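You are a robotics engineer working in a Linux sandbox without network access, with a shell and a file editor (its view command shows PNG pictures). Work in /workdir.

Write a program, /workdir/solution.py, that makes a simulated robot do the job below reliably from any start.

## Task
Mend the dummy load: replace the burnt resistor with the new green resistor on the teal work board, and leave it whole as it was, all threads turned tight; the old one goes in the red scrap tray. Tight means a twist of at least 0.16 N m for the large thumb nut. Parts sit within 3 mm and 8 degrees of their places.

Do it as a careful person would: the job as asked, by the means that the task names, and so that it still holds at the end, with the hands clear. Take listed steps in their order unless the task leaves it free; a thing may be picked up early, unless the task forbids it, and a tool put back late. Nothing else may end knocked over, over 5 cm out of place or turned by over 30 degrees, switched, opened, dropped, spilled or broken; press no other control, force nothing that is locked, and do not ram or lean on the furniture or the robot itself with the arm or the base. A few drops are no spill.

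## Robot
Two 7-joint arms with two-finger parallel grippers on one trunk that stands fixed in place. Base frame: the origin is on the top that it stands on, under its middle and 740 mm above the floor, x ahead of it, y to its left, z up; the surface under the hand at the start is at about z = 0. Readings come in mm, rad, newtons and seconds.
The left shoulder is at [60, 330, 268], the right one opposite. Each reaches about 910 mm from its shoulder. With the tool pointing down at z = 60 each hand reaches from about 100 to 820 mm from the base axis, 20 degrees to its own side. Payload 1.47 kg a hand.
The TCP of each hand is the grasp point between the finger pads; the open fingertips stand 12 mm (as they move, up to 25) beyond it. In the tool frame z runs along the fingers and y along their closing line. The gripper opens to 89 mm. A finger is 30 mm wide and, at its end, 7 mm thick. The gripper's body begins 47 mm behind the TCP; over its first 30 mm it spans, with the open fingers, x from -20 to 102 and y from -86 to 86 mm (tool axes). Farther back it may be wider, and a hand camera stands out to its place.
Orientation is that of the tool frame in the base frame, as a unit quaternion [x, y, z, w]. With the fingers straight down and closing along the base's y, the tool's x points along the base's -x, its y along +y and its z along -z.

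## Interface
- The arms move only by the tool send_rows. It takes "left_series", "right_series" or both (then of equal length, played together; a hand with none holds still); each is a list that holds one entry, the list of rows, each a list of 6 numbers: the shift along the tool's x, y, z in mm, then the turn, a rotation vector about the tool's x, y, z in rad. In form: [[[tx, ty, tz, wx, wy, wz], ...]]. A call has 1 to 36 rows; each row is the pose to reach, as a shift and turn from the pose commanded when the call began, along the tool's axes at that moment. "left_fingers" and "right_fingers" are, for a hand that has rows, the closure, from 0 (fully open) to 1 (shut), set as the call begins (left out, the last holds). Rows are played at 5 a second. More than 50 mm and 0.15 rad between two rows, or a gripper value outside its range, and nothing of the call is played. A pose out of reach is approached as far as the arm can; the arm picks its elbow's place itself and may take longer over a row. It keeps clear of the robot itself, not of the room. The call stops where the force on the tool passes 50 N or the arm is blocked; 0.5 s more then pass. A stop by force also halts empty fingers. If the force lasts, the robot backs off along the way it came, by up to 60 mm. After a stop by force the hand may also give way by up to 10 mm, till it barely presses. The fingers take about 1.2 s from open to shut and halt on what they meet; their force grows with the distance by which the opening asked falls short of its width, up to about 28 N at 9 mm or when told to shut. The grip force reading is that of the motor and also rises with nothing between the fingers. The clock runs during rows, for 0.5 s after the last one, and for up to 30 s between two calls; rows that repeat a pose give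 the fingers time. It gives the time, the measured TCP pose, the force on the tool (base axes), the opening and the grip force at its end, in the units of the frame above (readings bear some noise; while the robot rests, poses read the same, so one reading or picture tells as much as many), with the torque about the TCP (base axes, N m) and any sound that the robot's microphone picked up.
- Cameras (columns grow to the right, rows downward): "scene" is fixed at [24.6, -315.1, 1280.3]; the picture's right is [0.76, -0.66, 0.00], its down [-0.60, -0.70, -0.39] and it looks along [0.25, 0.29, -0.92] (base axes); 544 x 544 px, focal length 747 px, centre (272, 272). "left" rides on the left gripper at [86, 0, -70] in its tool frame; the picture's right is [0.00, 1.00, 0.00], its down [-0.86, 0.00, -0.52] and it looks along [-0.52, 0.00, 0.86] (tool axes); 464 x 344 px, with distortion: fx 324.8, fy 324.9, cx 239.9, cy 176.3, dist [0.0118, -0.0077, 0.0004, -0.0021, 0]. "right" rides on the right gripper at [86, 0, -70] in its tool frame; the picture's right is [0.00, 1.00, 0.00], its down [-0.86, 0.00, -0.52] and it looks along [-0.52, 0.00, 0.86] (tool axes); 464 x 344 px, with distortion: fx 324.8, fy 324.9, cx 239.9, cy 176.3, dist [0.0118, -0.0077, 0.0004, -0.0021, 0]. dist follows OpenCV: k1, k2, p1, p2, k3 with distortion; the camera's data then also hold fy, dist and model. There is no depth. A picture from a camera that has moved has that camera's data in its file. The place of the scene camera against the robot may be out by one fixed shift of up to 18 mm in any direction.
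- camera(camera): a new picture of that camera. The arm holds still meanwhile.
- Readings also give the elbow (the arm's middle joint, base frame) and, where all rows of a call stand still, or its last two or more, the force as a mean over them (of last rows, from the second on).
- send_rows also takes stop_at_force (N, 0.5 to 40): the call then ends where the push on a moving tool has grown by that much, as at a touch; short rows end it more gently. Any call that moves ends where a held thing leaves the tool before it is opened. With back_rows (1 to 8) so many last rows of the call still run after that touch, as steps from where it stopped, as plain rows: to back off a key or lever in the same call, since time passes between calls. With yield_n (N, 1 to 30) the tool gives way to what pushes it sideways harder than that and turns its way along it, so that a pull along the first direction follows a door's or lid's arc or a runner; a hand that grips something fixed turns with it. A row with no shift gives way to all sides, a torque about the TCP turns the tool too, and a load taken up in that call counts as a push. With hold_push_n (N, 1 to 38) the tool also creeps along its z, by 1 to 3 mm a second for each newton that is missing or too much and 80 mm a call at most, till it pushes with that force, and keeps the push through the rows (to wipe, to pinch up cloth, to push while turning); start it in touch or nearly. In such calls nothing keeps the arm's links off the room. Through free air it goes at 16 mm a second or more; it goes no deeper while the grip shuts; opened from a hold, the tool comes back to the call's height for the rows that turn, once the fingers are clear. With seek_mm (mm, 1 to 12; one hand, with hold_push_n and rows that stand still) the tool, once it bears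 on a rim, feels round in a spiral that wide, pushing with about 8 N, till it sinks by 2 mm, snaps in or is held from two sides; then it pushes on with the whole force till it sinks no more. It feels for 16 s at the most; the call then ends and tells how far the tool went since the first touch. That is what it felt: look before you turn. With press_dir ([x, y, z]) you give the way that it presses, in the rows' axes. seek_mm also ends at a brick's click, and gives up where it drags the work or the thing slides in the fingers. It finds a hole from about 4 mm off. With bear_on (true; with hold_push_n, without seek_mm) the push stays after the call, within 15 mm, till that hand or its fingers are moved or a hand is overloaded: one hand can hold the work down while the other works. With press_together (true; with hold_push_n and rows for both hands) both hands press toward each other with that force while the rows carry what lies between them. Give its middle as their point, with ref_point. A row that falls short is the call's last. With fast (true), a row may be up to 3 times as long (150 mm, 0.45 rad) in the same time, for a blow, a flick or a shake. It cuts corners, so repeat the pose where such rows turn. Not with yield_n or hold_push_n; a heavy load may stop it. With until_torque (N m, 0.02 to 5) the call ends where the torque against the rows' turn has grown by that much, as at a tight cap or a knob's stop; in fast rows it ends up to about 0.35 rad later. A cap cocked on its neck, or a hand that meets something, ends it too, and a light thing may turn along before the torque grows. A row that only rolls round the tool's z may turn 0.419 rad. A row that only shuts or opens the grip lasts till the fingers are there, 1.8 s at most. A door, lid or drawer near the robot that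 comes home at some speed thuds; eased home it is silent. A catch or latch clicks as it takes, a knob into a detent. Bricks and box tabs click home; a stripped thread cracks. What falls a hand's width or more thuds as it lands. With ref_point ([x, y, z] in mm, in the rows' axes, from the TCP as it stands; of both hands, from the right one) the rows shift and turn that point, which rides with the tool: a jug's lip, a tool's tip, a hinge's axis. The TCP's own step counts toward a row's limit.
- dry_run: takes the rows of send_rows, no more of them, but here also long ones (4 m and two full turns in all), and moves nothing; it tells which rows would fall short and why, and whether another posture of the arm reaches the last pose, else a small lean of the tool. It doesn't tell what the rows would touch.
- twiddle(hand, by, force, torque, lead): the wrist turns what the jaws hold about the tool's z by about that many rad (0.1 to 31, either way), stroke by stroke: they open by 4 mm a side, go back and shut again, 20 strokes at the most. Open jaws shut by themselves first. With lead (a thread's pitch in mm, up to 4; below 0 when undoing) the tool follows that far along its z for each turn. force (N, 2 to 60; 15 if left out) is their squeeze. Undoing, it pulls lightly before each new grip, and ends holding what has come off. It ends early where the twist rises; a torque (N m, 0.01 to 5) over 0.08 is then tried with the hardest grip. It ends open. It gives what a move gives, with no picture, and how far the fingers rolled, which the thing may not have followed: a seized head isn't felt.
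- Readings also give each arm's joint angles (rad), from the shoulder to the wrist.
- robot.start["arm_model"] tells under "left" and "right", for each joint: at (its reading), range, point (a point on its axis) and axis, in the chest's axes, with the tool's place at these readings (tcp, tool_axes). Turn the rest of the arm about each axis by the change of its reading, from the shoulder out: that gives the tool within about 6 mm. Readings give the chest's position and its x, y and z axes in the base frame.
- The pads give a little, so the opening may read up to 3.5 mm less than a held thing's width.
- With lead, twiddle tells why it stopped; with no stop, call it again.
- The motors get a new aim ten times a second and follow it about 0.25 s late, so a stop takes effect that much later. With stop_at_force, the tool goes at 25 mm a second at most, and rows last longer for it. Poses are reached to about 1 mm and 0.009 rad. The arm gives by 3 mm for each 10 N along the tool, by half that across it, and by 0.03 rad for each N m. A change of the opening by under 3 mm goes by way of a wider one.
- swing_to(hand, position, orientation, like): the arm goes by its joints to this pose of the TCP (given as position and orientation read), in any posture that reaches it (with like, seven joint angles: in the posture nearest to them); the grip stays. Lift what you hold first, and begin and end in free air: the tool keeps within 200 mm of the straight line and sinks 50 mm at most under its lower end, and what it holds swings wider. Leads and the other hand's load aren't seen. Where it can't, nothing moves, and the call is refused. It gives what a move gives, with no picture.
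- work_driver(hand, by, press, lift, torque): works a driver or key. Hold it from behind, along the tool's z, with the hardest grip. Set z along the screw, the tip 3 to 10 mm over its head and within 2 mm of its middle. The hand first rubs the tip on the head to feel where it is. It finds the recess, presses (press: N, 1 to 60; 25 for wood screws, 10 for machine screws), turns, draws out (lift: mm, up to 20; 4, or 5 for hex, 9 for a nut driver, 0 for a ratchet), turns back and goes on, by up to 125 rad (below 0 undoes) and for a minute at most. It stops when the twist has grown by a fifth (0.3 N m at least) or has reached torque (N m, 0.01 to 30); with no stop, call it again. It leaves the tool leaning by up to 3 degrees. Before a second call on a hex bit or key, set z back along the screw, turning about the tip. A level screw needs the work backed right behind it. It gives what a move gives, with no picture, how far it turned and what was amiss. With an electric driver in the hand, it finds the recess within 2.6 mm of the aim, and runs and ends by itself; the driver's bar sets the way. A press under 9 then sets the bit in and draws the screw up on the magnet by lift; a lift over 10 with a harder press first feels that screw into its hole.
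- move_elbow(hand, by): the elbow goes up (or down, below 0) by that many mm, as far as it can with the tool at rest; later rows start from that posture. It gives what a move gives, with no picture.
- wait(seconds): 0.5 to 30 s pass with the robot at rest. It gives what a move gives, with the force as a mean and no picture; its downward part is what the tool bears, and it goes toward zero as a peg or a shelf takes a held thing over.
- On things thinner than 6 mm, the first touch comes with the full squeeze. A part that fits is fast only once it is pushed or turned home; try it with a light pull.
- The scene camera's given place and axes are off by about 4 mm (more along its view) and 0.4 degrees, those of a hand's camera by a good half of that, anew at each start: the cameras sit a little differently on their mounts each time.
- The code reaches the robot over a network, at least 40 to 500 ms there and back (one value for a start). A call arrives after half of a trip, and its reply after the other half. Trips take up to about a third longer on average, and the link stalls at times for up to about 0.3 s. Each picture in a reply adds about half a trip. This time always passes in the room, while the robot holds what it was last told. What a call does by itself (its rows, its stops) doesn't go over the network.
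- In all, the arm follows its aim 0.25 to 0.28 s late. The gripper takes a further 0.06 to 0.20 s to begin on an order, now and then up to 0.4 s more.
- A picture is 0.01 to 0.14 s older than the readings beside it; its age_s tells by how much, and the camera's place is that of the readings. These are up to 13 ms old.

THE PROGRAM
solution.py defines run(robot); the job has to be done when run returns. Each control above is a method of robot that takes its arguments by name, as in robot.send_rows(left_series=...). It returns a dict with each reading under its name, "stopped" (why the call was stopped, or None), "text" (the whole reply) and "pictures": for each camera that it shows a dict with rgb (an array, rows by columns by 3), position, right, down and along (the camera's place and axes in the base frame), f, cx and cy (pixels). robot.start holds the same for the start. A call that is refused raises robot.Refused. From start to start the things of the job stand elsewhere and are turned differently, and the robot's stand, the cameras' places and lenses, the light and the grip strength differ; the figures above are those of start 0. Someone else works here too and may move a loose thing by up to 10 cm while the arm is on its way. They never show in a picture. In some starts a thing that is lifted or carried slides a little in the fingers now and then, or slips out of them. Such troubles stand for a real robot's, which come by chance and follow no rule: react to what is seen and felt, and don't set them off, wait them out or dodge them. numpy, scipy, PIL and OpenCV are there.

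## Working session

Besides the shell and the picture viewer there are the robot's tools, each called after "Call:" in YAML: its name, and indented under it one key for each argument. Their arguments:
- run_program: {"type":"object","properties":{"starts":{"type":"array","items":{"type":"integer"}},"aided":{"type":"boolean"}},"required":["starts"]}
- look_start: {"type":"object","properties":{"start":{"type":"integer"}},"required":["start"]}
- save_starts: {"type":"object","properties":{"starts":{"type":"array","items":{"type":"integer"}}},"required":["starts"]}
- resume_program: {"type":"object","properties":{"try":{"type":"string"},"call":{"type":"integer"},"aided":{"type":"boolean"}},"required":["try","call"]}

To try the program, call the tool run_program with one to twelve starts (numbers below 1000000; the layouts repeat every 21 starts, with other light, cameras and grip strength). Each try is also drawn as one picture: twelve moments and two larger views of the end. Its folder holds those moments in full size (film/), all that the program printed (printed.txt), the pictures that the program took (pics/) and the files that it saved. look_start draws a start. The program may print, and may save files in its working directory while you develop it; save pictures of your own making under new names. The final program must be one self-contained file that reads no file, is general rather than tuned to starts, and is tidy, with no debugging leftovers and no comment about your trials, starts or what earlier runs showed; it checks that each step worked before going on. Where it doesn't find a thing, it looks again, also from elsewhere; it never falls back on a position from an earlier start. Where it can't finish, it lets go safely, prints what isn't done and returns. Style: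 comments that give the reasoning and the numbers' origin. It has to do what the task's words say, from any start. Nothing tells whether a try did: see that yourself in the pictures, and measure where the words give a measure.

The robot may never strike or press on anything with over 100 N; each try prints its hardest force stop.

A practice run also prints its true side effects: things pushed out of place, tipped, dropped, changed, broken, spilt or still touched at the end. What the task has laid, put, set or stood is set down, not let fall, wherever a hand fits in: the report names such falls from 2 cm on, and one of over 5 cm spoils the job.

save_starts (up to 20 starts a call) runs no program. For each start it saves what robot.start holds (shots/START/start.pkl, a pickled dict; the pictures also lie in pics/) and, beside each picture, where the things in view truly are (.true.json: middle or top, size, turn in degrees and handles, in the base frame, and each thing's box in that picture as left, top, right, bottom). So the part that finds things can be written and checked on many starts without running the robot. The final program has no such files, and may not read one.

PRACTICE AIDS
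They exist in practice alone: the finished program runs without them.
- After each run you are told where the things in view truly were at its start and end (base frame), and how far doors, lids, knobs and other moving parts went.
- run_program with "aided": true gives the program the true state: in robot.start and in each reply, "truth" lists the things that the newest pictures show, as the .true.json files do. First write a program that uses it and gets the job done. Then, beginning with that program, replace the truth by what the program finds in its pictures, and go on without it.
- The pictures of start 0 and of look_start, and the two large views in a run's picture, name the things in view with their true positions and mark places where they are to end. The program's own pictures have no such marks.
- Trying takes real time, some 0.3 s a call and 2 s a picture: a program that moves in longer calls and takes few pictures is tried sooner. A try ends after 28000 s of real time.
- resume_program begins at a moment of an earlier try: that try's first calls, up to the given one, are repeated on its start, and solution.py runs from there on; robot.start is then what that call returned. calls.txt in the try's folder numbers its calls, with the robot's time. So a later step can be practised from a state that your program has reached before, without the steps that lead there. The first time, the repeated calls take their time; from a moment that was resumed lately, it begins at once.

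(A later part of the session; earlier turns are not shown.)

```bash
cd /workdir && cat src/d_bench.py
```

```text
# ---------------------------------------------------------------------------------------------
# The bench: where the parts are, and where there is room
# ---------------------------------------------------------------------------------------------

NUT_HOME = COVER_TOP + NUT.stand          # height of a nut's middle when it is screwed down,
NUT_LOOSE = NUT_HOME + THREAD_LENGTH      # and when it only rests on the start of the thread
LOOKOUT = 450.0                           # from this height the camera sees the board's whole depth

FINGER_REACH = 25.0  # of the tips beyond the TCP, when the fingers are nearly shut
PAD = 18.0           # round parts are held this far beyond the TCP, so that the tips clear the board
CLEARANCE = 22.0     # the fingers open by this much more than what they take
STEP = np.pi / 12    # between the yaws, and between the pitches, that are considered
PITCHES = STEP * np.arange(-3, 5)  # they span over a quarter turn, enough to stand a fallen part up

# offset: of the TCP from the part's middle; width: of the part between the fingers; axis: the
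# part's, toward the end that is to be its top; rights: whether it has room to right a fallen part.
Grasp = namedtuple("Grasp", "offset yaw pitch width axis rights")


class Part:
    """A thing of the job. `sure` is the share of its outline that a close look must confirm.

    Upright, it is gripped across `width`, with the TCP `grip` mm above its pose's centre.
    """

    def __init__(self, name, kind, sure, width=0.0, grip=0.0):
        self.name, self.kind, self.sure, self.width, self.grip = name, kind, sure, width, grip
        self.opening = width + CLEARANCE
        self.pose = None  # as last seen
        self.missed = []  # grasps that did not work where it is now

    def block(self):
        """(pose, plan size, top) of a box round it."""
        kind, (centre, axis) = self.kind, self.pose
        top = centre[2] + (kind.height(-axis) if isinstance(kind, Round) else 0)
        return Pose(centre, level(heading(axis))), kind.plan(axis), top


def covers(pose, size, place):
    offset = (place - pose.centre) @ turn(heading(pose.axis) * UP)
    return bool(np.all(np.abs(offset[:2]) < np.array(size) / 2))


def spread(*spans):
    """Points that fill a box, at most 10 mm apart."""
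    ticks = [np.linspace(low, high, int(np.ceil((high - low) / 10)) + 1) for low, high in spans]
    return np.stack(np.meshgrid(*ticks), -1).reshape(-1, len(spans))


def footprint(kind, axis):
    """Points that fill a part's plan, about its middle."""
    length, width = kind.plan(axis)
    return spread((-length / 2, length / 2), (-width / 2, width / 2), (0, 0)) @ turn(heading(axis) * UP).T


@functools.cache
def hand_points(opening):
    """Points on the lower faces of the hand, in the tool frame."""
    finger = opening / 2
    boxes = [(-15, 15, finger + 8, FINGER_REACH, 4), (-15, 15, finger + 12, 4, -18),  # fingers
             (-17, 17, finger + 32, -18, -43),                                        # knuckles
             (-20, 102, 86, -43, -73), (-50, 102, 86, -73, -110),                     # body and camera
             (-55, 55, 55, -110, -215), (-112, 112, 60, -215, -290)]                  # wrist
    return np.vstack([spread(xs, (-side, side), zs) for back, front, side, low, high in boxes
                      for xs, zs in (((back, front), (low, low)), ((back, back), (high, low)),
                                     ((front, front), (high, low)))])


def opening_for(grasp):
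    return min(grasp.width + CLEARANCE, FULL_OPENING)


def sight_line(place, eye):
    return np.linspace(place, eye, 15)[2:]


def swing_limit(pitch):
    """Of the wrist. With the hand nearly flat, the forearm only stays well up near its middle."""
    return WRIST_SWING + 0.3 if pitch < 0.6 else 0.9


def underhang(part, grip, pitch):
    """How far the hand, at that pitch, reaches below the part that it holds."""
    axes = tool_axes(0, pitch)
    return -((hand_points(round(part.opening)) - grip.centre) @ axes[2]).min() - part.kind.height(axes @ grip.axis)


def set_downs(part, grip):
    """(flaw, pitch, tilt at rest) of the ways to set down a part that is held so, the best first.

    The pitch is chosen to leave it as near upright as may be, and near one of its rests.
    """
    if isinstance(part.kind, Oblong):
        return [(0.0, 0.0, 0.0)]
    ways, upright = [], np.arctan2(grip.axis[0], -grip.axis[2])
    for pitch in np.clip(PITCHES + wrap(24 * upright) / 24, PITCHES[0], PITCHES[-1]).round(2):
        axis, fall = tool_axes(0, pitch) @ grip.axis, max(0, underhang(part, grip, pitch))
        rest = tilt_of(part.kind.settled(axis))
        if fall < 8:
            ways.append((30 * rest + 20 * abs(tilt_of(axis) - rest) + fall + 2 * abs(pitch), pitch, rest))
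    return sorted(ways)


class Bench:
    """Finds the parts with the hand camera and keeps track of them."""

    def __init__(self, arm):
        self.arm = arm
        self.load = Part("dummy load", SHUT_LOAD, sure=0.45)
        self.tray = Part("scrap tray", TRAY, sure=0.35)
        self.cover = Part("cover", COVER, sure=0.55, width=46, grip=1)
        self.nuts = [Part(f"{which} nut", NUT, sure=0.5, width=25, grip=18) for which in ("first", "second")]
        self.new = Part("new resistor", RESISTOR, sure=0.45, width=19, grip=35)
        self.burnt = Part("burnt resistor", BURNT, sure=0.55, width=19, grip=35)
        self.socket = None  # the burnt resistor's, as an offset along the load
        self.chart = None

    # Places on the load

    def on_load(self, offset, z):
        return at_height(self.load.pose.centre + offset * self.load.pose.axis, z)

    def seat(self, socket):
        return Pose(self.on_load(socket, BASE_TOP + RESISTOR.stand), UP)

    def in_socket(self, part):
        return (part in (self.new, self.burnt) and self.socket is not None and part.pose is not None
                and np.linalg.norm(part.pose.centre - self.seat(self.socket).centre) < 6)

    def in_tray(self, part):
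        """Standing or lying in it. If the tray slopes off the board, it may topple onto the rim."""
        on_rim = not part.kind.upright(part.pose.axis) and part.block()[2] > self.tray.block()[2] + 8
        return self.floor_under(part, part.pose.centre) == TRAY_FLOOR and not on_rim

    def stud_under(self, part, pose):
        """The stud that the part must be on at this pose, if any."""
        on_top = part in self.nuts and pose.centre[2] > COVER_TOP and pose.axis[2] > 0.9
        return next((stud for stud in STUDS if on_top and gap(self.on_load(stud, 0), pose.centre) < 10), None)

    def occupant(self, view, socket):
        """RESISTOR, BURNT or None: a good one shows its green side, the burnt one a brown cap."""
        seat = self.seat(socket)
        if view.match(RESISTOR, seat) > 0.45:
            return RESISTOR
        cap = arc(seat.centre + RESISTOR.stand * UP, UP, level(0), 5.0, 12)[0]
        return BURNT if view.has("brown", cap).mean() > 0.5 else None

    # The first look round

    def survey(self, scene):
        """Chart the board, find the load, the tray and the new resistor, and calibrate."""
        middle = self.board_in(scene)
        for _ in range(3):
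            views = [self.arm.look_down(eye) for eye in self.lookouts(middle)[:3]]
            board = np.vstack([view.tint[teal(view.tint)] for view in views])
            if not len(board):
                middle = self.board_in(self.arm.robot.camera(camera="scene")["pictures"]["scene"])
                continue
            self.arm.board_tint = np.median(board, 0)
            for view in views:
                view.board_tint = self.arm.board_tint
            self.chart = Chart(views, middle)
            if gap(self.chart.middle, middle) < 60:
                break
            middle = self.chart.middle
        if self.chart is None:
            raise Trouble("the teal board is not in sight")
        self.pick_out(self.load, views)
        self.calibrate(views)
        self.chart.explain(self.load.pose, np.add(BASE_SIZE, (2 * PLUG, 0)))
        for part in (self.tray, self.new):
            self.pick_out(part, views)
            self.chart.explain(*part.block()[:2])

    def board_in(self, scene):
        """The board's middle by the scene camera, which is good to some cm; else below the hand."""
        view = View(scene, np.array(scene["position"], float),
                    np.array([scene["right"], scene["down"], scene["along"]], float).T)
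        mask = cv2.morphologyEx(teal(view.tint).astype(np.uint8), cv2.MORPH_OPEN, np.ones((5, 5), np.uint8))
        if np.count_nonzero(mask) < 1000:
            return at_height(self.arm.position, BOARD_TOP)
        points = view.on_level(np.argwhere(mask)[:, ::-1], BOARD_TOP)
        return np.percentile(points, [2, 98], axis=0).mean(0)  # the arms hide some of it

    @staticmethod
    def lookouts(middle):
        """Camera places; the first three see past the fingers to every spot on the board."""
        shifts = [(-20, 150), (-20, 0), (-20, -150), (120, -230), (120, 0), (120, 230), (-90, 80), (-90, -200)]
        return [at_height(middle[:2] + shift, LOOKOUT) for shift in shifts]

    def pick_out(self, part, views):
        found = [entry for view in views for entry in self.candidates(part, view)]
        if found:
            self.note(part, max(found, key=lambda entry: entry[0])[1])
        else:
            self.find(part)

    def calibrate(self, views):
        """See both nuts from far, near and four sides: that fixes camera and load to 0.4 mm."""
        for _ in range(2):
            views = views + [self.arm.look_down(self.on_load(0, STUD_TIP + 200))]
            for yaw in np.linspace(1, -1, 4) * WRIST_SWING:
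                self.arm.move(self.on_load(0, 175), outward(self.load.pose.centre) + yaw, 0.0)
                views.append(self.arm.look())
            marks = []
            for view in views:
                for guess in sightings(view, NUT, [COVER_TOP]):
                    stud = self.stud_under(self.nuts[0], guess)
                    if stud is not None:
                        pose, support = fit(view, NUT.outline, guess, (3, 3, 0))
                        if support > 0.6:
                            marks.append((view, STUDS.index(stud), view.project(pose.centre)))
            if len(marks) >= 9:
                break
            views = []
            self.find(self.load)
        else:
            raise Trouble("the two thumb nuts are not to be seen on the load")
        spots = self.arm.calibrate(marks, np.array([self.on_load(stud, NUT_HOME) for stud in STUDS]))
        self.load.pose = Pose(at_height(spots.mean(0), COVER_TOP), unit(spots[1] - spots[0]))
        self.cover.pose = self.load.pose
        for nut, spot in zip(self.nuts, spots):
            nut.pose = Pose(spot, UP)

    # Finding a part

    def floor_under(self, part, place):
        """Height of what would bear the part there; None among the clutter beside the board."""
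        if part is self.tray:
            return BOARD_TOP
        if part is not self.load:
            if part is not self.cover and covers(self.cover.pose, COVER.size, place):
                return self.cover.pose.centre[2]
            if covers(self.load.pose, BASE_SIZE, place):
                return BASE_TOP
            if covers(self.tray.pose, TRAY.size, place):
                return TRAY_FLOOR
        cell = self.chart.cell(place)
        return BOARD_TOP if self.chart.board[cell] else None if self.chart.clutter[cell] else 0.0

    def twins(self, part):
        """Middles of the things that look just like the part."""
        if part in self.nuts:
            return [nut.pose.centre for nut in self.nuts if nut is not part and nut.pose]
        if part is self.new and self.socket is not None:
            return [self.seat(socket).centre for socket in SOCKETS if socket != self.socket]
        return []

    def candidates(self, part, view, guesses=()):
        """(score, pose, support) for each place where the view may show the part, best first."""
        def is_twin(place):
            sight = unit(place - view.eye)
            return any(np.linalg.norm(np.cross(twin - view.eye, sight)) < 12 for twin in self.twins(part))

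        def may_rest(place, floor):
            round_about = place + 8 * np.array([level(quarter * np.pi / 2) for quarter in range(4)])
            return any(self.floor_under(part, spot) == floor for spot in round_about) and not is_twin(place)

        kind = part.kind
        floors = {0.0, BOARD_TOP, TRAY_FLOOR, BASE_TOP, self.cover.pose.centre[2] if self.cover.pose else 0.0}
        guesses = [*guesses, *sightings(view, kind, floors, may_rest)[:8]]
        fits = [fit(view, kind.outline, guess, (4, 4, 0), (0, 0, 12 if isinstance(kind, Round) else 3))
                for guess in guesses]
        if part.width and not any(support >= part.sure for _, support in fits):  # it may be propped up
            fits += [fit(view, kind.outline, guess, (4, 4, 8), (8, 8, 8), reaches=(12, 8, 6, 4, 3, 2, 2))
                     for guess in guesses[:4]]
        found = []
        for pose, support in fits:
            match = view.match(kind, pose)
            in_view = view.shows(view.project(pose.centre), margin=15)
            if in_view and match > max(0.45, part.sure) and not is_twin(pose.centre):
                # Of poses that fit alike, the likelier is upright and rests on what is under it.
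                upright = abs(pose.axis[2]) > 0.999
                borne = (round(pose.centre[2] - kind.height(pose.axis)) == self.floor_under(part, pose.centre)
                         and pose.axis @ kind.settled(pose.axis) > 0.999)
                # A nut on its head fits both ways up about as well; an upright one half as well inverted.
                inverted = not kind.reversible and pose.axis[2] < -0.999
                found.append((match * support * (1 + 0.15 * upright + 0.3 * borne + 0.6 * inverted), pose, support))
        return sorted(found, key=lambda entry: -entry[0])

    def note(self, part, pose):
        """Keep the pose. A thing that looks the same both ways round keeps its sense."""
        if part.kind.reversible:
            sense = part.pose.axis if part.pose else level(outward(pose.centre)) + 2 * UP
            pose = Pose(pose.centre, pose.axis * (1 if pose.axis @ sense >= 0 else -1))
        if part is self.load and part.kind is SHUT_LOAD:
            self.cover.pose = pose
            if part.pose and max(gap(pose.centre + stud * pose.axis, self.on_load(stud, 0)) for stud in STUDS) < 2:
                return  # within the cover's play on its studs: the load itself has not moved
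        riders = [(nut, self.stud_under(nut, nut.pose)) for nut in self.nuts if part is self.load and nut.pose]
        part.pose = pose
        for nut, stud in riders:
            if stud is not None:
                nut.pose = Pose(self.on_load(stud, nut.pose.centre[2]), UP)

    def recognise(self, part, view):
        """Update the part's pose from a close look, if that shows it beyond doubt."""
        guesses = [part.pose]
        stud = self.stud_under(part, part.pose)
        if stud is not None:
            guesses = [Pose(self.on_load(stud, z), UP) for z in (NUT_HOME, NUT_LOOSE)]
        found = self.candidates(part, view, guesses)
        if not found or found[0][2] < part.sure:
            return False
        pose = found[0][1]
        stud = self.stud_under(part, pose)
        if stud is not None:  # its height is where the line of sight to it passes the stud
            sight, axis = pose.centre - view.eye, self.on_load(stud, 0)
            share = (axis - view.eye)[:2] @ sight[:2] / (sight[:2] @ sight[:2])
            pose = Pose(at_height(axis, np.clip(view.eye[2] + share * sight[2], NUT_HOME, NUT_LOOSE)), UP)
        self.note(part, pose)
        return True

    def stays(self, part):
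        """Whether a new look shows the part where it was, as far as other things let it be seen."""
        before, view = part.pose, self.arm.look()
        if not self.recognise(part, view):
            hidden = self.chart.room(self.blocks(part))(sight_line(before.centre, view.eye)) < 5
            return hidden or view.match(part.kind, before) > 0.35
        swing = np.linalg.norm(part.pose.axis - before.axis) * max(part.kind.plan(before.axis)) / 2
        return max(np.linalg.norm(part.pose.centre - before.centre), swing) < 4

    def confirm(self, part):
        """Look at the part from right above it, if need be from two sides. Returns the view of it."""
        arm, misses = self.arm, 0
        for _ in range(4):
            before = part.pose.centre
            yaw = self.view_yaw(part)
            if misses:
                yaw -= np.copysign(2.0, yaw - outward(before))
            over = at_height(before, max(TRAVEL, arm.position[2]) if arm.held_width else TRAVEL)
            arm.travel(over + 20 * (part is self.cover) * level(yaw), yaw)  # so that both its ends show
            view = arm.look()
            if not self.recognise(part, view):
                misses += 1
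                if misses == 2:
                    break
            elif gap(before, part.pose.centre) < 15:
                if self.stud_under(part, part.pose) is not None:
                    self.follow_stud(part, view)
                return view
        return None

    def follow_stud(self, nut, view):
        """Place a nut on its stud by a second view: twisting it may turn the load about the other stud."""
        arm, stud = self.arm, self.stud_under(nut, nut.pose)
        arm.move(yaw=arm.yaw - np.copysign(WRIST_SWING, arm.yaw - outward(nut.pose.centre)))
        normals, levels = [], []
        for view in (view, arm.look()):
            seen = [pose.centre for _, pose, support in self.candidates(nut, view, [nut.pose])
                    if support >= nut.sure and self.stud_under(nut, pose) == stud]
            if not seen:
                return
            normals.append(np.cross(np.eye(3), unit(seen[0] - view.eye)))  # of planes through its line of sight
            levels.append(normals[-1] @ view.eye)
        place = np.linalg.lstsq(np.vstack(normals), np.hstack(levels), rcond=None)[0]
        nut.pose = Pose(at_height(place, np.clip(place[2], NUT_HOME, NUT_LOOSE)), UP)
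        place = at_height(place, self.load.pose.centre[2])
        axis = unit(stud * (place - self.on_load(-stud, place[2])))
        self.load.pose = Pose(place - stud * axis, axis)

    def find(self, part):
        """Look where the part was, then at the load, then all over. Returns the view of it."""
        if part.pose and not self.in_socket(part):
            stud, view = self.stud_under(part, part.pose), self.confirm(part)
            if view and stud in (None, self.stud_under(part, part.pose)):
                return view
        last = part.pose
        if isinstance(part.kind, Round):  # it may be in the load, or have been moved with it
            view = self.find(self.load)
            if self.socket is not None and self.occupant(view, self.socket) is part.kind:
                part.pose = self.seat(self.socket)
                return view
        nearby = [at_height(last.centre, 330)] if last else []
        for eye in nearby + self.lookouts(self.chart.middle):
            tried = []
            for _, pose, _ in self.candidates(part, self.arm.look_down(eye)):
                in_range = 140 < gap(pose.centre, SHOULDER) < 720
                if in_range and len(tried) < 3 and all(gap(pose.centre, place) > 30 for place in tried):
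                    tried.append(pose.centre)
                    self.note(part, pose)
                    if view := self.confirm(part):
                        return view
                    part.pose = last
        raise Trouble(f"the {part.name} is nowhere to be seen")

    def take_stock(self, part):
        """Look again at the loose things round the part: one may have been moved into the way."""
        for other in (self.tray, self.cover, self.new, *self.nuts):
            if other is not part and not self.in_socket(other) and gap(other.pose.centre, part.pose.centre) < 300:
                with contextlib.suppress(Trouble):
                    self.find(other)

    # Room for the hand

    def blocks(self, but):
        """The known things but one, as (pose, plan size, top)."""
        def post(offset, width, top):
            return Pose(self.on_load(offset, top), self.load.pose.axis), (width, width), top

        tray, load, loose = self.tray.pose, self.load.pose, (self.new, self.burnt, self.cover, *self.nuts)
        return [self.tray.block(), (tray, np.subtract(TRAY.size, 12), TRAY_FLOOR),
                (load, np.add(BASE_SIZE, (2 * PLUG, 0)), BASE_TOP),
                *(post(socket, 27, SOCKET_RIM) for socket in SOCKETS),
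                *(post(socket, 19, BASE_TOP + RESISTOR.length) for socket in SOCKETS if socket != self.socket),
                *(part.block() for part in loose if part.pose and part is not but),
                *(post(stud, 7, STUD_TIP) for stud in STUDS)]

    def fixed_yaw(self, part):
        """The yaw for a part that leaves no choice, else None."""
        centre, axis = part.pose
        if part is self.cover:
            return within_wrist(heading(axis), centre)
        if part is self.tray or self.in_socket(part):  # in the load the fingers only fit across the row
            return nearest_yaw(heading(axis if part is self.tray else self.load.pose.axis), centre)
        return outward(centre) if self.stud_under(part, part.pose) is not None else None

    def view_yaw(self, part):
        if part is self.load:  # from its side, where its resistors do not hide each other
            return nearest_yaw(heading(part.pose.axis) + np.pi / 2, part.pose.centre)
        grasps = self.grasps(part)
        return (self.in_reach(part.pose, grasps[:12]) or grasps[0]).yaw

    def holds(self, part, pose):
        """(grasp, flaw) for each way to take a loose round part, whatever stands round it."""
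        kind, (centre, axis) = part.kind, pose
        pitches, ends = PITCHES, [axis, -axis] if kind.reversible else [axis]
        if kind.upright(axis):
            pitches, ends = [0.0], [UP]
        yaws = within_wrist(heading(axis) + STEP * np.arange(24), centre)
        for yaw, pitch, end, aside in itertools.product(yaws, pitches, ends, (0, -10, 10)):
            swing, axes = abs(yaw - outward(centre)), tool_axes(yaw, pitch)
            # The fingers close on its flanks or on its ends, and either way they may be a little askew.
            slant = np.arcsin(min(1, abs(end @ axes[:, 1])))
            endwise, askew = slant > np.pi / 4, min(slant, np.pi / 2 - slant)
            if swing > swing_limit(pitch) or askew > min(0.55, 18 / kind.length):
                continue
            grip = Pose([aside, 0, PAD] - (0 if endwise else part.grip - PAD) * end @ axes, end @ axes)
            lift = max(0, underhang(part, grip, pitch) + 2)  # that keeps the hand 2 mm off the floor
            if lift > 7:
                continue
            grip = Pose(grip.centre + lift * -UP @ axes, grip.axis)
            across = grip.axis[[0, 2, 1]]
            flaw = 1.5 * lift + 1.2 * abs(aside) + 3 * swing + 4 * abs(pitch) + 20 * askew + 5 * endwise
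            chores, _, rest = set_downs(part, grip)[0]
            grasp = Grasp(-axes @ grip.centre, yaw, pitch, kind.height(across) + kind.height(-across), end,
                          rights=rest < min(map(tilt_of, ends)) - 0.3)
            yield grasp, flaw + chores * (endwise or part is not self.burnt)  # scrap need not stand

    def grasps(self, part, pose=None):
        """The ways to take the part, best first: clear of other things, and with it in sight."""
        if pose is None:
            pose, yaw = part.pose, self.fixed_yaw(part)
            if yaw is not None:
                return [Grasp(part.grip * UP, yaw, 0.0, part.width, pose.axis if part is self.cover else UP, False)]
        room, rated = self.chart.room(self.blocks(part)), []
        for grasp, flaw in self.holds(part, pose):
            tcp, axes = pose.centre + grasp.offset, tool_axes(grasp.yaw, grasp.pitch)
            hand = room(tcp + hand_points(round(opening_for(grasp))) @ axes.T)
            sight = room(sight_line(pose.centre, tcp + axes @ CAMERA_PLACE))
            missed = sum(abs(grasp.yaw - old.yaw) + abs(grasp.pitch - old.pitch) < 0.5 for old in part.missed)
            cramped = 15 * (4 - hand) if hand < 4 else 0  # from the first cell on, that outweighs all else
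            merit = min(hand, 20) - cramped + 0.5 * np.clip(sight, -5, 15) - flaw - 20 * missed
            rated.append((merit, grasp._replace(rights=grasp.rights and not cramped)))
        return [grasp for _, grasp in sorted(rated, key=lambda entry: -entry[0])]

    def in_reach(self, pose, grasps):
        return next((grasp for grasp in grasps
                     if self.arm.reaches(pose.centre + grasp.offset, grasp.yaw, grasp.pitch)), None)

    def spots(self, part, grip, pitch):
        """(pose, yaw) for each spot to lay the part at, the roomiest and handiest first.

        grip is its pose in the tool frame, and pitch the hand's when it lets go.
        """
        kind, axes, blocks = part.kind, tool_axes(0, pitch), self.blocks(part)
        axis = kind.settled(axes @ grip.axis)
        if part in self.nuts and self.socket is None and kind.upright(axis):  # keep the cover its room
            for pose, _ in self.spots(self.cover, Pose(self.cover.grip * UP, level(0)), 0.0)[:1]:
                blocks.append((pose, COVER.size, pose.centre[2]))
        room = self.chart.room(blocks)

        # All as seen from the board under the part's middle, at yaw 0.
        middle = (BOARD_TOP + kind.height(axis)) * UP
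        points = np.vstack([hand_points(round(part.opening)), sight_line(grip.centre, CAMERA_PLACE)])
        hand = middle + (points - grip.centre) @ axes.T
        foot = footprint(kind, axis) + 0.5 * UP

        places, spots = self.chart.places, []
        places = places[(gap(places, SHOULDER) > 280) & (gap(places, SHOULDER) < 660)]
        for yaw in heading(self.load.pose.axis) + np.pi / 4 * np.arange(8):
            swing = np.abs(wrap(yaw - heading((places - SHOULDER).T)))
            wrist = gap(places - WRIST_BACK * np.sin(pitch) * level(yaw), SHOULDER)
            handy = (swing < swing_limit(pitch)) & (wrist > WRIST_RANGE[0]) & (wrist < WRIST_RANGE[1])
            near = places[handy]
            for_hand, for_foot = (room(near[:, None] + shape @ turn(yaw * UP).T) for shape in (hand, foot))
            # Well away from the other things it neither hides them nor is in the way of taking them.
            merit = (np.minimum(for_hand, 25) + 0.4 * np.minimum(for_foot, 60) - 2 * swing[handy]
                     - 0.03 * gap(near, self.load.pose.centre) - 0.3 * np.maximum(gap(near, SHOULDER) - 570, 0))
            fits = np.minimum(for_hand, for_foot) > 3
            spots += [(score, Pose(place + middle, turn(yaw * UP) @ axis), within_wrist(yaw, place))
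                      for score, place in zip(merit[fits], near[fits])]
        # Spots next to a better one are left out: if that will not do, neither will they.
        distinct = {}
        for _, pose, yaw in sorted(spots, key=lambda spot: -spot[0]):
            distinct.setdefault((*pose.centre[:2] // 48, round(yaw, 1)), (pose, yaw))
        return list(distinct.values())

    def spot(self, part, grip):
        """(pose, yaw, pitch) for setting the part down: upright, or else where it can be righted."""
        def can_right(pose):
            return self.in_reach(pose, [grasp for grasp in self.grasps(part, pose) if grasp.rights][:3])

        for _, pitch, rest in set_downs(part, grip):
            spots = self.spots(part, grip, pitch)
            promising = (spot for spot in spots if rest and can_right(spot[0]))
            for pose, yaw in itertools.chain(promising, spots):
                if self.arm.reaches(pose.centre - tool_axes(yaw, pitch) @ grip.centre, yaw, pitch):
                    return pose, yaw, pitch
        raise Trouble(f"there is no free spot in reach for the {part.name}")
```

```bash
cd /workdir && cat src/e_job.py src/z_dev.py
```

```text
# ---------------------------------------------------------------------------------------------
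# The job
# ---------------------------------------------------------------------------------------------

TRIES = 12
SLIDE = 20.0                 # a carried part may sink this far in the fingers
LOW, HIGH = 85.0, 150.0      # its underside: just over the loose things, or well over the studs
STROKE = 2 * WRIST_SWING     # of the wrist, on a nut
STROKE_RISE = PITCH * STROKE / (2 * np.pi)
STROKE_OPENING = 36.0        # 5 mm on each side of a nut
TIGHT = 0.27                 # the 0.16 N m asked for, and three times the noise of the wrist's reading
# Sockets, holes and nuts have about 1 mm of play. After a miss the aim is moved round by this.
NUDGES = [(0, 0), (0, 0), (1.2, 0), (-1.2, 0), (0, 1.2), (0, -1.2), (1.5, 1.5), (-1.5, 1.5), (-1.5, -1.5), (1.5, -1.5)]


class Job:
    def __init__(self, robot):
        self.robot = robot
        self.arm = Arm(robot)
        self.bench = Bench(self.arm)
        self.held = None   # the part last gripped,
        self.grasp = None  # how it was taken,
        self.grip = None   # and its pose in the tool frame, for as long as it is carried

    def steps(self):
        bench = self.bench
        return [
            ("find the parts", self.look_round),
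            ("take off the first nut", lambda: self.bring(bench.nuts[0], self.lay_down)),
            ("take off the second nut", lambda: self.bring(bench.nuts[1], self.lay_down)),
            ("take off the cover", self.take_off_cover),
            ("take out the burnt resistor", self.take_out_burnt),
            ("plug in the new resistor", lambda: self.bring(bench.new, self.plug_in)),
            ("put the cover back", lambda: self.bring(bench.cover, self.put_cover_on)),
            ("screw on and tighten the first nut", lambda: self.bring(bench.nuts[0], self.screw_on)),
            ("screw on and tighten the second nut", lambda: self.bring(bench.nuts[1], self.screw_on)),
            ("check the closed load", self.check_load),
            ("leave the burnt resistor in the scrap tray", self.check_scrap),
        ]

    # Taking and putting

    def bring(self, part, put):
        """Pick the part up and put(part) it; after any setback find it again and start over."""
        bench = self.bench
        for _ in range(TRIES):
            try:
                if self.arm.held_width:  # it is askew or would not go in: take it and the load afresh
                    self.empty_hand()
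                    bench.find(bench.load)
                self.arm.get_ready()  # rows let the elbow drift, which costs reach
                bench.find(part)
                if part is not bench.burnt or not bench.in_tray(part):
                    self.pick_up(part)
                    put(part)
                return
            except Setback as setback:
                print(f"The {part.name}: {setback}. Trying again.")
        raise Trouble(f"the {part.name} did not get there in {TRIES} tries")

    def empty_hand(self):
        """Set down what is carried. A nut that is still on its thread is only let go."""
        if self.arm.held_width and self.grip:
            self.lay_down(self.held)
        elif self.arm.held_width:
            self.arm.open(STROKE_OPENING)

    def reach_for(self, part):
        """Bring the open fingers round the part, watching on the way down that it stays put."""
        arm, bench = self.arm, self.bench
        for _ in range(3):
            grasp = bench.in_reach(part.pose, bench.grasps(part))
            if grasp is None:
                raise Trouble(f"the {part.name} is out of reach")
            part.missed.append(grasp)
            arm.open(opening_for(grasp))
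            arm.travel(at_height(part.pose.centre + grasp.offset, TRAVEL), grasp.yaw, grasp.pitch)
            # First stop: the fingertips 12 mm over its top.
            over = part.block()[2] + 12 + FINGER_REACH - (part.pose.centre + grasp.offset)[2]
            for height in (over, 0):
                if arm.move(part.pose.centre + grasp.offset + height * UP, guard=6):
                    bench.take_stock(part)
                    break
                # One in a socket is placed by the load, and is hard to see among its neighbours.
                if not bench.in_socket(part) and not bench.stays(part):
                    break
            else:
                return grasp
            bench.find(part)
        raise Setback("the fingers could not get round it")

    def pick_up(self, part):
        arm, bench = self.arm, self.bench
        self.held, self.grasp, self.grip = part, self.reach_for(part), None
        if bench.stud_under(part, part.pose) is not None:
            self.unscrew(part)
        else:
            arm.shut()
        position, axes = arm.measured()
        self.grip = Pose(axes.T @ (part.pose.centre - position), axes.T @ self.grasp.axis)
        start = arm.position
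        if arm.move(start + 25 * UP, guard=15):
            arm.move(start, guard=4)
            arm.open(opening_for(self.grasp))
            raise Setback("it is caught on something")
        part.missed = []
        if part is bench.cover:
            bench.load.kind, bench.load.pose = OPEN_LOAD, Pose(bench.on_load(0, BASE_TOP), bench.load.pose.axis)
        squarely = -4.5 < arm.held_width - part.width < 2.5  # the pads may give by 3.5 mm
        if not (squarely and (part.kind.upright(part.pose.axis) or part is bench.burnt)):
            raise Setback("it has to be stood up first")

    def carry(self, part, place, yaw, pitch=0.0):
        """Take the part over that place, and no higher than need be, in case it slips.

        A fall onto the load would do the most harm, so the part comes to it and leaves it from the
        side, keeps 80 mm from its axis along its length, and is turned at the end further from it.
        """
        arm, load = self.arm, self.bench.load.pose
        ends = [at_height(arm.position, 0), at_height(place, 0)]
        near, far = sorted(ends, key=lambda end: gap(end, load.centre))
        way = [near, far]
        if covers(load, BASE_SIZE, near) and not covers(load, BASE_SIZE, far):
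            across = np.cross(UP, load.axis)
            aside = (far - near) @ across
            lane = np.copysign(80, aside) * across
            way[1:1] = [near + lane, far + lane - aside * across] if abs(aside) < 80 else [near + lane]
        way, meanwhile = (way[::-1], yaw) if far is ends[0] else (way, arm.yaw)
        room = self.bench.chart.room(self.bench.blocks(part))
        for aim in [*(np.r_[point, easy_yaw(meanwhile, point), 0] for point in way), np.r_[way[-1], yaw, pitch]]:
            height = LOW if self.passes_low(part, aim, room) else HIGH
            height += part.kind.stand + np.linalg.norm(self.grip.centre)
            arm.travel(at_height(arm.position, height), arm.yaw, arm.pitch)
            arm.travel(at_height(aim, height), *aim[3:])

    def passes_low(self, part, aim, room):
        """Whether the upright hand can take the part to that aim low down, with room for the fingers."""
        foot = footprint(part.kind, tool_axes(0) @ self.grip.axis)
        swept = [at_height(pose, LOW - SLIDE) + foot @ turn(pose[3] * UP).T
                 for pose in np.linspace(self.arm.aim(), aim, 24)]
        return abs(self.arm.pitch) + abs(aim[4]) < 0.05 and room(np.vstack(swept)) > 20

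    def measure_grip(self, part):
        """See how the part sits in the fingers now; it may have slid down in them."""
        view = self.arm.look()
        position, axes = view.tool
        centre, axis = position + axes @ self.grip.centre, axes @ self.grip.axis
        # Its colour shows the slide to a few mm; its edges settle the matter.
        slid = sorted((Pose(centre - slide * UP, axis) for slide in range(-9, 28, 3)),
                      key=lambda pose: -view.match(part.kind, pose))
        pose, support = max((fit(view, part.kind.outline, guess, (1, 1, 3), (0, 0, 1), axes, (6, 4, 3, 2, 2))
                             for guess in [Pose(centre, axis), *slid[:3]]), key=lambda result: result[1])
        if support < part.sure:
            raise Setback("it sits askew in the fingers")
        self.grip = Pose(axes.T @ (pose.centre - position), axes.T @ pose.axis)

    def tcp_for(self, centre):
        """Where the TCP must be for the held part's middle to be there."""
        return centre - tool_axes(self.arm.yaw, self.arm.pitch) @ self.grip.centre

    def touch_down(self, part, pose):
        """Lower the part until it bears, and let go."""
        tcp = self.tcp_for(pose.centre)
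        if not (self.arm.move(tcp + 10 * UP, guard=4) or self.arm.move(tcp - 15 * UP, step=3, guard=3)):
            raise Setback("there was nothing under it")
        self.release(part, pose)

    def release(self, part, pose):
        self.arm.open(self.arm.held_width + 14)  # much wider, and the fingers could wedge in the tray
        part.pose, self.grip = pose, None

    def lay_down(self, part):
        """Set the part on a free spot of the board, as near to upright as the hand can turn it."""
        bench = self.bench
        pose, yaw, pitch = bench.spot(part, self.grip)
        self.carry(part, pose.centre, yaw, pitch)
        self.touch_down(part, pose)
        bench.find(part)
        if bench.floor_under(part, part.pose.centre) != BOARD_TOP:
            raise Setback("it did not stay on the board")

    def insert(self, part, centre, yaw, depth, in_view=0.0):
        """Lower the part into its seat, whose rim it meets `depth` mm before it is home.

        From `in_view` mm over home upward, nothing stands between it and the camera.
        """
        arm = self.arm
        self.carry(part, centre, yaw)
        self.measure_grip(part)
        for nudge in NUDGES:
            aim = centre + [*nudge, 0]
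            arm.move(self.tcp_for(aim) + (max(depth, in_view) + 6) * UP, guard=6)
            self.measure_grip(part)
            tcp = self.tcp_for(aim)
            if not (arm.move(tcp + (depth + 4) * UP, guard=6) or arm.move(tcp - 6 * UP, step=2.5, guard=6.5)):
                break
            short = arm.measured()[0][2] - tcp[2]
            if abs(short) < 4:
                return
            if short < 0:
                break
            arm.move(arm.position + 5 * UP)
        raise Setback("it would not go home")

    # The steps

    def look_round(self):
        park_right_arm(self.robot)
        self.arm.get_ready()
        self.bench.survey(self.robot.start["pictures"]["scene"])

    def unscrew(self, nut):
        """Undo the nut between the open fingers, stroke by stroke, and end up holding it."""
        arm = self.arm
        for _ in range(14):  # the thread's six turns take nine strokes
            arm.roll(outward(nut.pose.centre) - WRIST_SWING - arm.yaw)
            arm.shut()
            arm.roll(STROKE, STROKE_RISE)
            nut.pose = Pose(nut.pose.centre + STROKE_RISE * UP, UP)
            if nut.pose.centre[2] > NUT_LOOSE + 0.5 and self.lifts(nut):
                return
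            arm.open(STROKE_OPENING)
        raise Setback("it does not come off its stud")

    def lifts(self, nut):
        """Whether a light pull lifts the nut. A thread holds back with over 2 N for each mm.

        Only the downward force counts: a free nut may rub on its stud just as hard sideways.
        """
        arm, start = self.arm, self.arm.position
        for height in (2, 4):
            arm.move(start + height * UP)
            if arm.reading["left_wrist_force"][2] < -3:
                arm.move(start)
                return False
        nut.pose = Pose(nut.pose.centre + height * UP, UP)
        return True

    def take_off_cover(self):
        bench = self.bench
        bench.find(bench.load)
        self.bring(bench.cover, self.lay_down)

    def take_out_burnt(self):
        bench = self.bench
        for _ in range(3):
            view = bench.find(bench.load)
            occupants = [bench.occupant(view, socket) for socket in SOCKETS]
            if occupants.count(RESISTOR) == len(SOCKETS) - 1 and BURNT in occupants:
                break
        else:
            raise Trouble("no single resistor in the load looks burnt")
        bench.socket = SOCKETS[occupants.index(BURNT)]
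        bench.burnt.pose = bench.seat(bench.socket)
        try:
            self.bring(bench.burnt, self.put_in_tray)
        except Trouble as trouble:  # lost scrap is no reason to leave the load open
            print(f"Left until the end: {trouble}.")
            self.empty_hand()
        if bench.occupant(bench.find(bench.load), bench.socket) is not None:
            raise Trouble("the burnt resistor's socket is not empty")

    def put_in_tray(self, part):
        bench, tray = self.bench, self.bench.tray
        self.carry(part, tray.pose.centre, bench.fixed_yaw(tray))
        for _ in range(TRIES):
            bench.find(tray)
            axis = tool_axes(bench.fixed_yaw(tray)) @ self.grip.axis
            centre = at_height(tray.pose.centre, TRAY_FLOOR + part.kind.height(axis))
            self.carry(part, centre, bench.fixed_yaw(tray))
            # A last look with the resistor's foot still well over the rim.
            if not self.arm.move(self.tcp_for(centre) + 45 * UP, guard=4) and bench.stays(tray):
                break
        else:
            raise Setback("the tray does not stay put")
        self.touch_down(part, Pose(centre, axis))
        bench.find(tray)
        bench.find(part)
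        if not bench.in_tray(part):
            raise Setback("it is not in the tray")

    def plug_in(self, part):
        bench = self.bench
        centre = bench.seat(bench.socket).centre
        yaw = nearest_yaw(heading(bench.load.pose.axis), centre)
        self.insert(part, centre, yaw, SOCKET_RIM - BASE_TOP, in_view=STUD_TIP - BASE_TOP)
        self.release(part, Pose(centre, UP))
        bench.find(part)
        if not bench.in_socket(part):
            raise Setback("it is not in its socket")

    def put_cover_on(self, cover):
        bench, load = self.bench, self.bench.load
        centre = at_height(load.pose.centre, COVER_TOP)
        # Its top is 2 mm thick and goes over the studs.
        self.insert(cover, centre, within_wrist(heading(load.pose.axis), centre), STUD_TIP - COVER_TOP + 2)
        self.release(cover, Pose(centre, load.pose.axis))
        bench.find(cover)
        if np.linalg.norm(cover.pose.centre - centre) > 2.5:
            raise Setback("it does not sit on the load")
        load.kind, load.pose = SHUT_LOAD, Pose(centre, load.pose.axis)

    def screw_on(self, nut):
        arm, bench = self.arm, self.bench
        centre = bench.on_load(STUDS[bench.nuts.index(nut)], NUT_LOOSE)
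        middle = outward(centre)
        self.insert(nut, centre, easy_yaw(arm.yaw, centre), STUD_TIP - (NUT_LOOSE - NUT.stand))
        # The stud holds it now. Grip it anew about the stud's axis and run it down.
        self.release(nut, Pose(centre, UP))
        arm.move(centre + nut.grip * UP)
        for _ in range(12):
            arm.roll(middle + WRIST_SWING - arm.yaw)
            arm.shut()
            sink = min(STROKE_RISE, arm.position[2] - NUT_HOME - nut.grip)
            snug = arm.roll(-STROKE, -sink, until_torque=0.1)  # running free it takes under 0.05
            arm.open(STROKE_OPENING)
            if snug:
                break
        else:
            raise Setback("its thread does not catch")
        nut.pose = Pose(at_height(centre, NUT_HOME), UP)
        for _ in range(4):
            arm.move(nut.pose.centre + nut.grip * UP, middle)
            arm.twiddle(by=6, torque=TIGHT, lead=PITCH)
            if self.bears_twist(nut):
                self.confirm_home(nut)
                return
        raise Setback("it does not get tight")

    def bears_twist(self, nut):
        """Turn on in small steps; returns whether the wrist has read a tight nut three times.

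        The fingers' jolts on the nut's eight flats can end a twiddle early, so its word is not
        enough. They ride over a tight nut, with a peak of twist just past each flat. The hand
        rests while it reads tight, for at about 0.5 N m the whole load begins to turn.
        """
        arm, steps, step = self.arm, 90, 0.035  # that is four flats
        arm.move(nut.pose.centre + nut.grip * UP, outward(nut.pose.centre) + steps * step / 2)
        arm.shut()
        tight, proofs = False, 0
        for _ in range(steps):
            arm.roll(0.0 if tight else -step)
            tight = arm.reading["left_wrist_torque"][2] > TIGHT
            proofs += tight
            if proofs == 3:
                break
        arm.open(STROKE_OPENING)
        return proofs == 3

    def confirm_home(self, nut):
        self.bench.find(nut)
        if self.bench.stud_under(nut, nut.pose) is None or nut.pose.centre[2] > NUT_HOME + 2.5:
            raise Setback("it is not down on the cover")

    def check_load(self):
        self.bench.find(self.bench.load)
        for nut in self.bench.nuts:
            self.confirm_home(nut)

    def check_scrap(self):
        self.bench.find(self.bench.tray)
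        self.bring(self.bench.burnt, self.put_in_tray)  # only a look, if it is still there

    def stand_clear(self):
        """Set down anything still held, and take the hand away."""
        for _ in range(2):
            with contextlib.suppress(Setback, Trouble, self.robot.Refused):
                self.empty_hand()
        with contextlib.suppress(Setback, self.robot.Refused):
            if self.arm.held_width:  # no better place: let go wherever it first bears
                self.arm.move(at_height(self.arm.position, FINGER_REACH), guard=3)
                self.release(self.held, self.held.pose)
            self.arm.rise(TRAVEL + 60)


def run(robot):
    job = Job(robot)
    steps = job.steps()
    for number, (_, step) in enumerate(steps):
        try:
            step()
        except Exception as reason:  # whatever it is, the hand must not be left in the work
            print(f"Stopped: {reason}. Not done: " + "; ".join(name for name, _ in steps[number:]) + ".")
            break
    else:
        print("The dummy load is mended, and the burnt resistor is in the scrap tray.")
    job.stand_clear()


# ======== practice only: logging wrapper ========
import pickle, time, traceback
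np.set_printoptions(precision=1, suppress=True, linewidth=250)
_run = run
LOG = None
SPY = None
def log(*a):
    print(*a, file=LOG, flush=True)
class Spy:
    def __init__(s, robot):
        s.r = robot; s.Refused = robot.Refused; s.start = robot.start; s.last = robot.start; s.pics = []; s.truth = robot.start.get('truth'); s.n = 0; s.hook = None; s.t0 = time.time()
    def __getattr__(s, name):
        def call(**k):
            if s.hook: k = s.hook(name, k) or k
            s.n += 1
            if s.last['time_s'] > 1700 or time.time() - s.t0 > 3000: raise RuntimeError('time limit')
            try: r = getattr(s.r, name)(**k)
            except s.Refused as e:
                log('REFUSED', name, e); raise
            if r.get('truth'): s.truth = r['truth']
            if name == 'camera':
                p = dict(r['pictures'][k['camera']]); p['rgb'] = cv2.imencode('.png', p['rgb'])[1]
                tag = '>'.join(f.name for f in traceback.extract_stack()[:-1] if f.name not in ('run', '<lambda>', 'look', 'bring', 'w', '<listcomp>', '<module>') and 'solution' in f.filename)
                s.pics.append(dict(tag=tag, pic=p, truth=r.get('truth'), read={a: v for a, v in s.last.items() if a.startswith('left') or a == 'time_s'}))
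                log('PIC', len(s.pics) - 1, tag)
            elif 'left_position' in r:
                s.last = r
                o = {a: (round(b, 2) if isinstance(b, float) else b) for a, b in k.items() if 'series' not in a and a not in ('position', 'orientation', 'like')}
                R = Rotation.from_quat(r['left_orientation']).as_matrix()
                extra = [l for l in r['text'].split('\n') if not l.startswith(('right', 'chest', 'left_', 'time_s', 'left joints', 'stops so'))]
                log('#%d t%.1f' % (s.n, r['time_s']), name, o, 'p', np.array(r['left_position']), 'yaw %.0f' % np.degrees(heading(R[:, 0])), 'q3 %.1f q7 %.1f' % (r['left_joint angles'][2], r['left_joint angles'][6]), 'F', np.array(r['left_wrist_force']), 'Tz', r['left_wrist_torque'][2], 'w', r['left_width'], extra or '')
            return r
        return call
NAMES = {'nut': 'large thumb nut', 'cover': 'vented cover', 'new': 'green resistor', 'burnt': 'burnt resistor', 'tray': 'red scrap tray', 'load': 'dummy load base'}
def true_near(part, c):
    name = [v for k, v in NAMES.items() if k in part.name][0]
    T = [t for t in (SPY.truth or []) if t['name'] == name and 'centre' in t]
    if not T: return 'no truth'
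    t = min(T, key=lambda t: gap(t['centre'], c)); dz = {'large thumb nut': 2.4, 'vented cover': 35, 'red scrap tray': 13}.get(name, 0)
    if name == 'large thumb nut': dz *= np.cos(np.radians(t.get('tilt', 0)))
    return 'err %s tilt %s' % (c - np.array(t['centre']) - dz * UP, t.get('tilt'))
def after(cls, name, note):
    f = getattr(cls, name)
    def w(self, *a, **k):
        try: r = f(self, *a, **k)
        except (Setback, Trouble) as e:
            log('  !!', name, repr(e)); raise
        note(self, r, *a); return r
    setattr(cls, name, w)
after(Bench, 'candidates', lambda b, r, part, *a: log('  cand', part.name, [('%.2f/%.2f' % (sc / max(su, 1e-6), su), p.centre.round(1).tolist(), p.axis.round(2).tolist()) for sc, p, su in r[:3]], true_near(part, r[0][1].centre) if r else ''))
after(Bench, 'spot', lambda b, r, part, g: log('  spot', part.name, r[0].centre, r[0].axis.round(2).tolist(), 'yaw %.0f pitch %.0f' % (np.degrees(r[1]), np.degrees(r[2]))))
after(Job, 'reach_for', lambda j, g, part: log('  grasp', part.name, part.pose.centre, part.pose.axis.round(2).tolist(), 'off', g.offset, 'yaw %.0f pitch %.0f w %.0f' % (*np.degrees([g.yaw, g.pitch]), g.width), g.rights, true_near(part, part.pose.centre)))
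after(Bench, 'calibrate', lambda b, r, v: log('  mount', b.arm.mount[:3], b.arm.mount[3:] * 1000, [true_near(n, n.pose.centre) for n in b.nuts]))
after(Bench, 'follow_stud', lambda b, r, part, v: log('  follow', part.pose.centre, true_near(part, part.pose.centre), b.load.pose.centre, b.load.pose.axis.round(3).tolist()))
after(Job, 'measure_grip', lambda j, r, part: log('  grip', j.grip.centre, true_near(part, j.arm.measured()[0] + j.arm.measured()[1] @ j.grip.centre)))
for _n in ('pick_up', 'lay_down', 'insert', 'reach_for', 'put_in_tray', 'screw_on'):
    after(Job, _n, lambda j, r, part, *a, _n=_n: log('== t%.0f' % SPY.last['time_s'], _n, part.name))
_init = Job.__init__
def _i(self, robot):
    _init(self, robot); SPY.job = self
Job.__init__ = _i
def run(robot):
    global LOG, SPY
    LOG = open('log.txt', 'w'); SPY = Spy(robot); t0 = time.time()
    if 'inject' in globals(): inject(SPY)
    try: globals().get('practice', _run)(SPY)
    except Exception as e:
        traceback.print_exc(file=LOG); print('CRASH', repr(e))
    finally:
        b = SPY.job.bench
        pickle.dump(SPY.pics, open('pics.pkl', 'wb')); pickle.dump((SPY.job.arm.mount, SPY.job.arm.board_tint, b.chart and vars(b.chart)), open('state.pkl', 'wb'))
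        print('wall %.0f sim %.0f pics %d' % (time.time() - t0, SPY.last['time_s'], len(SPY.pics))); LOG.close()
```

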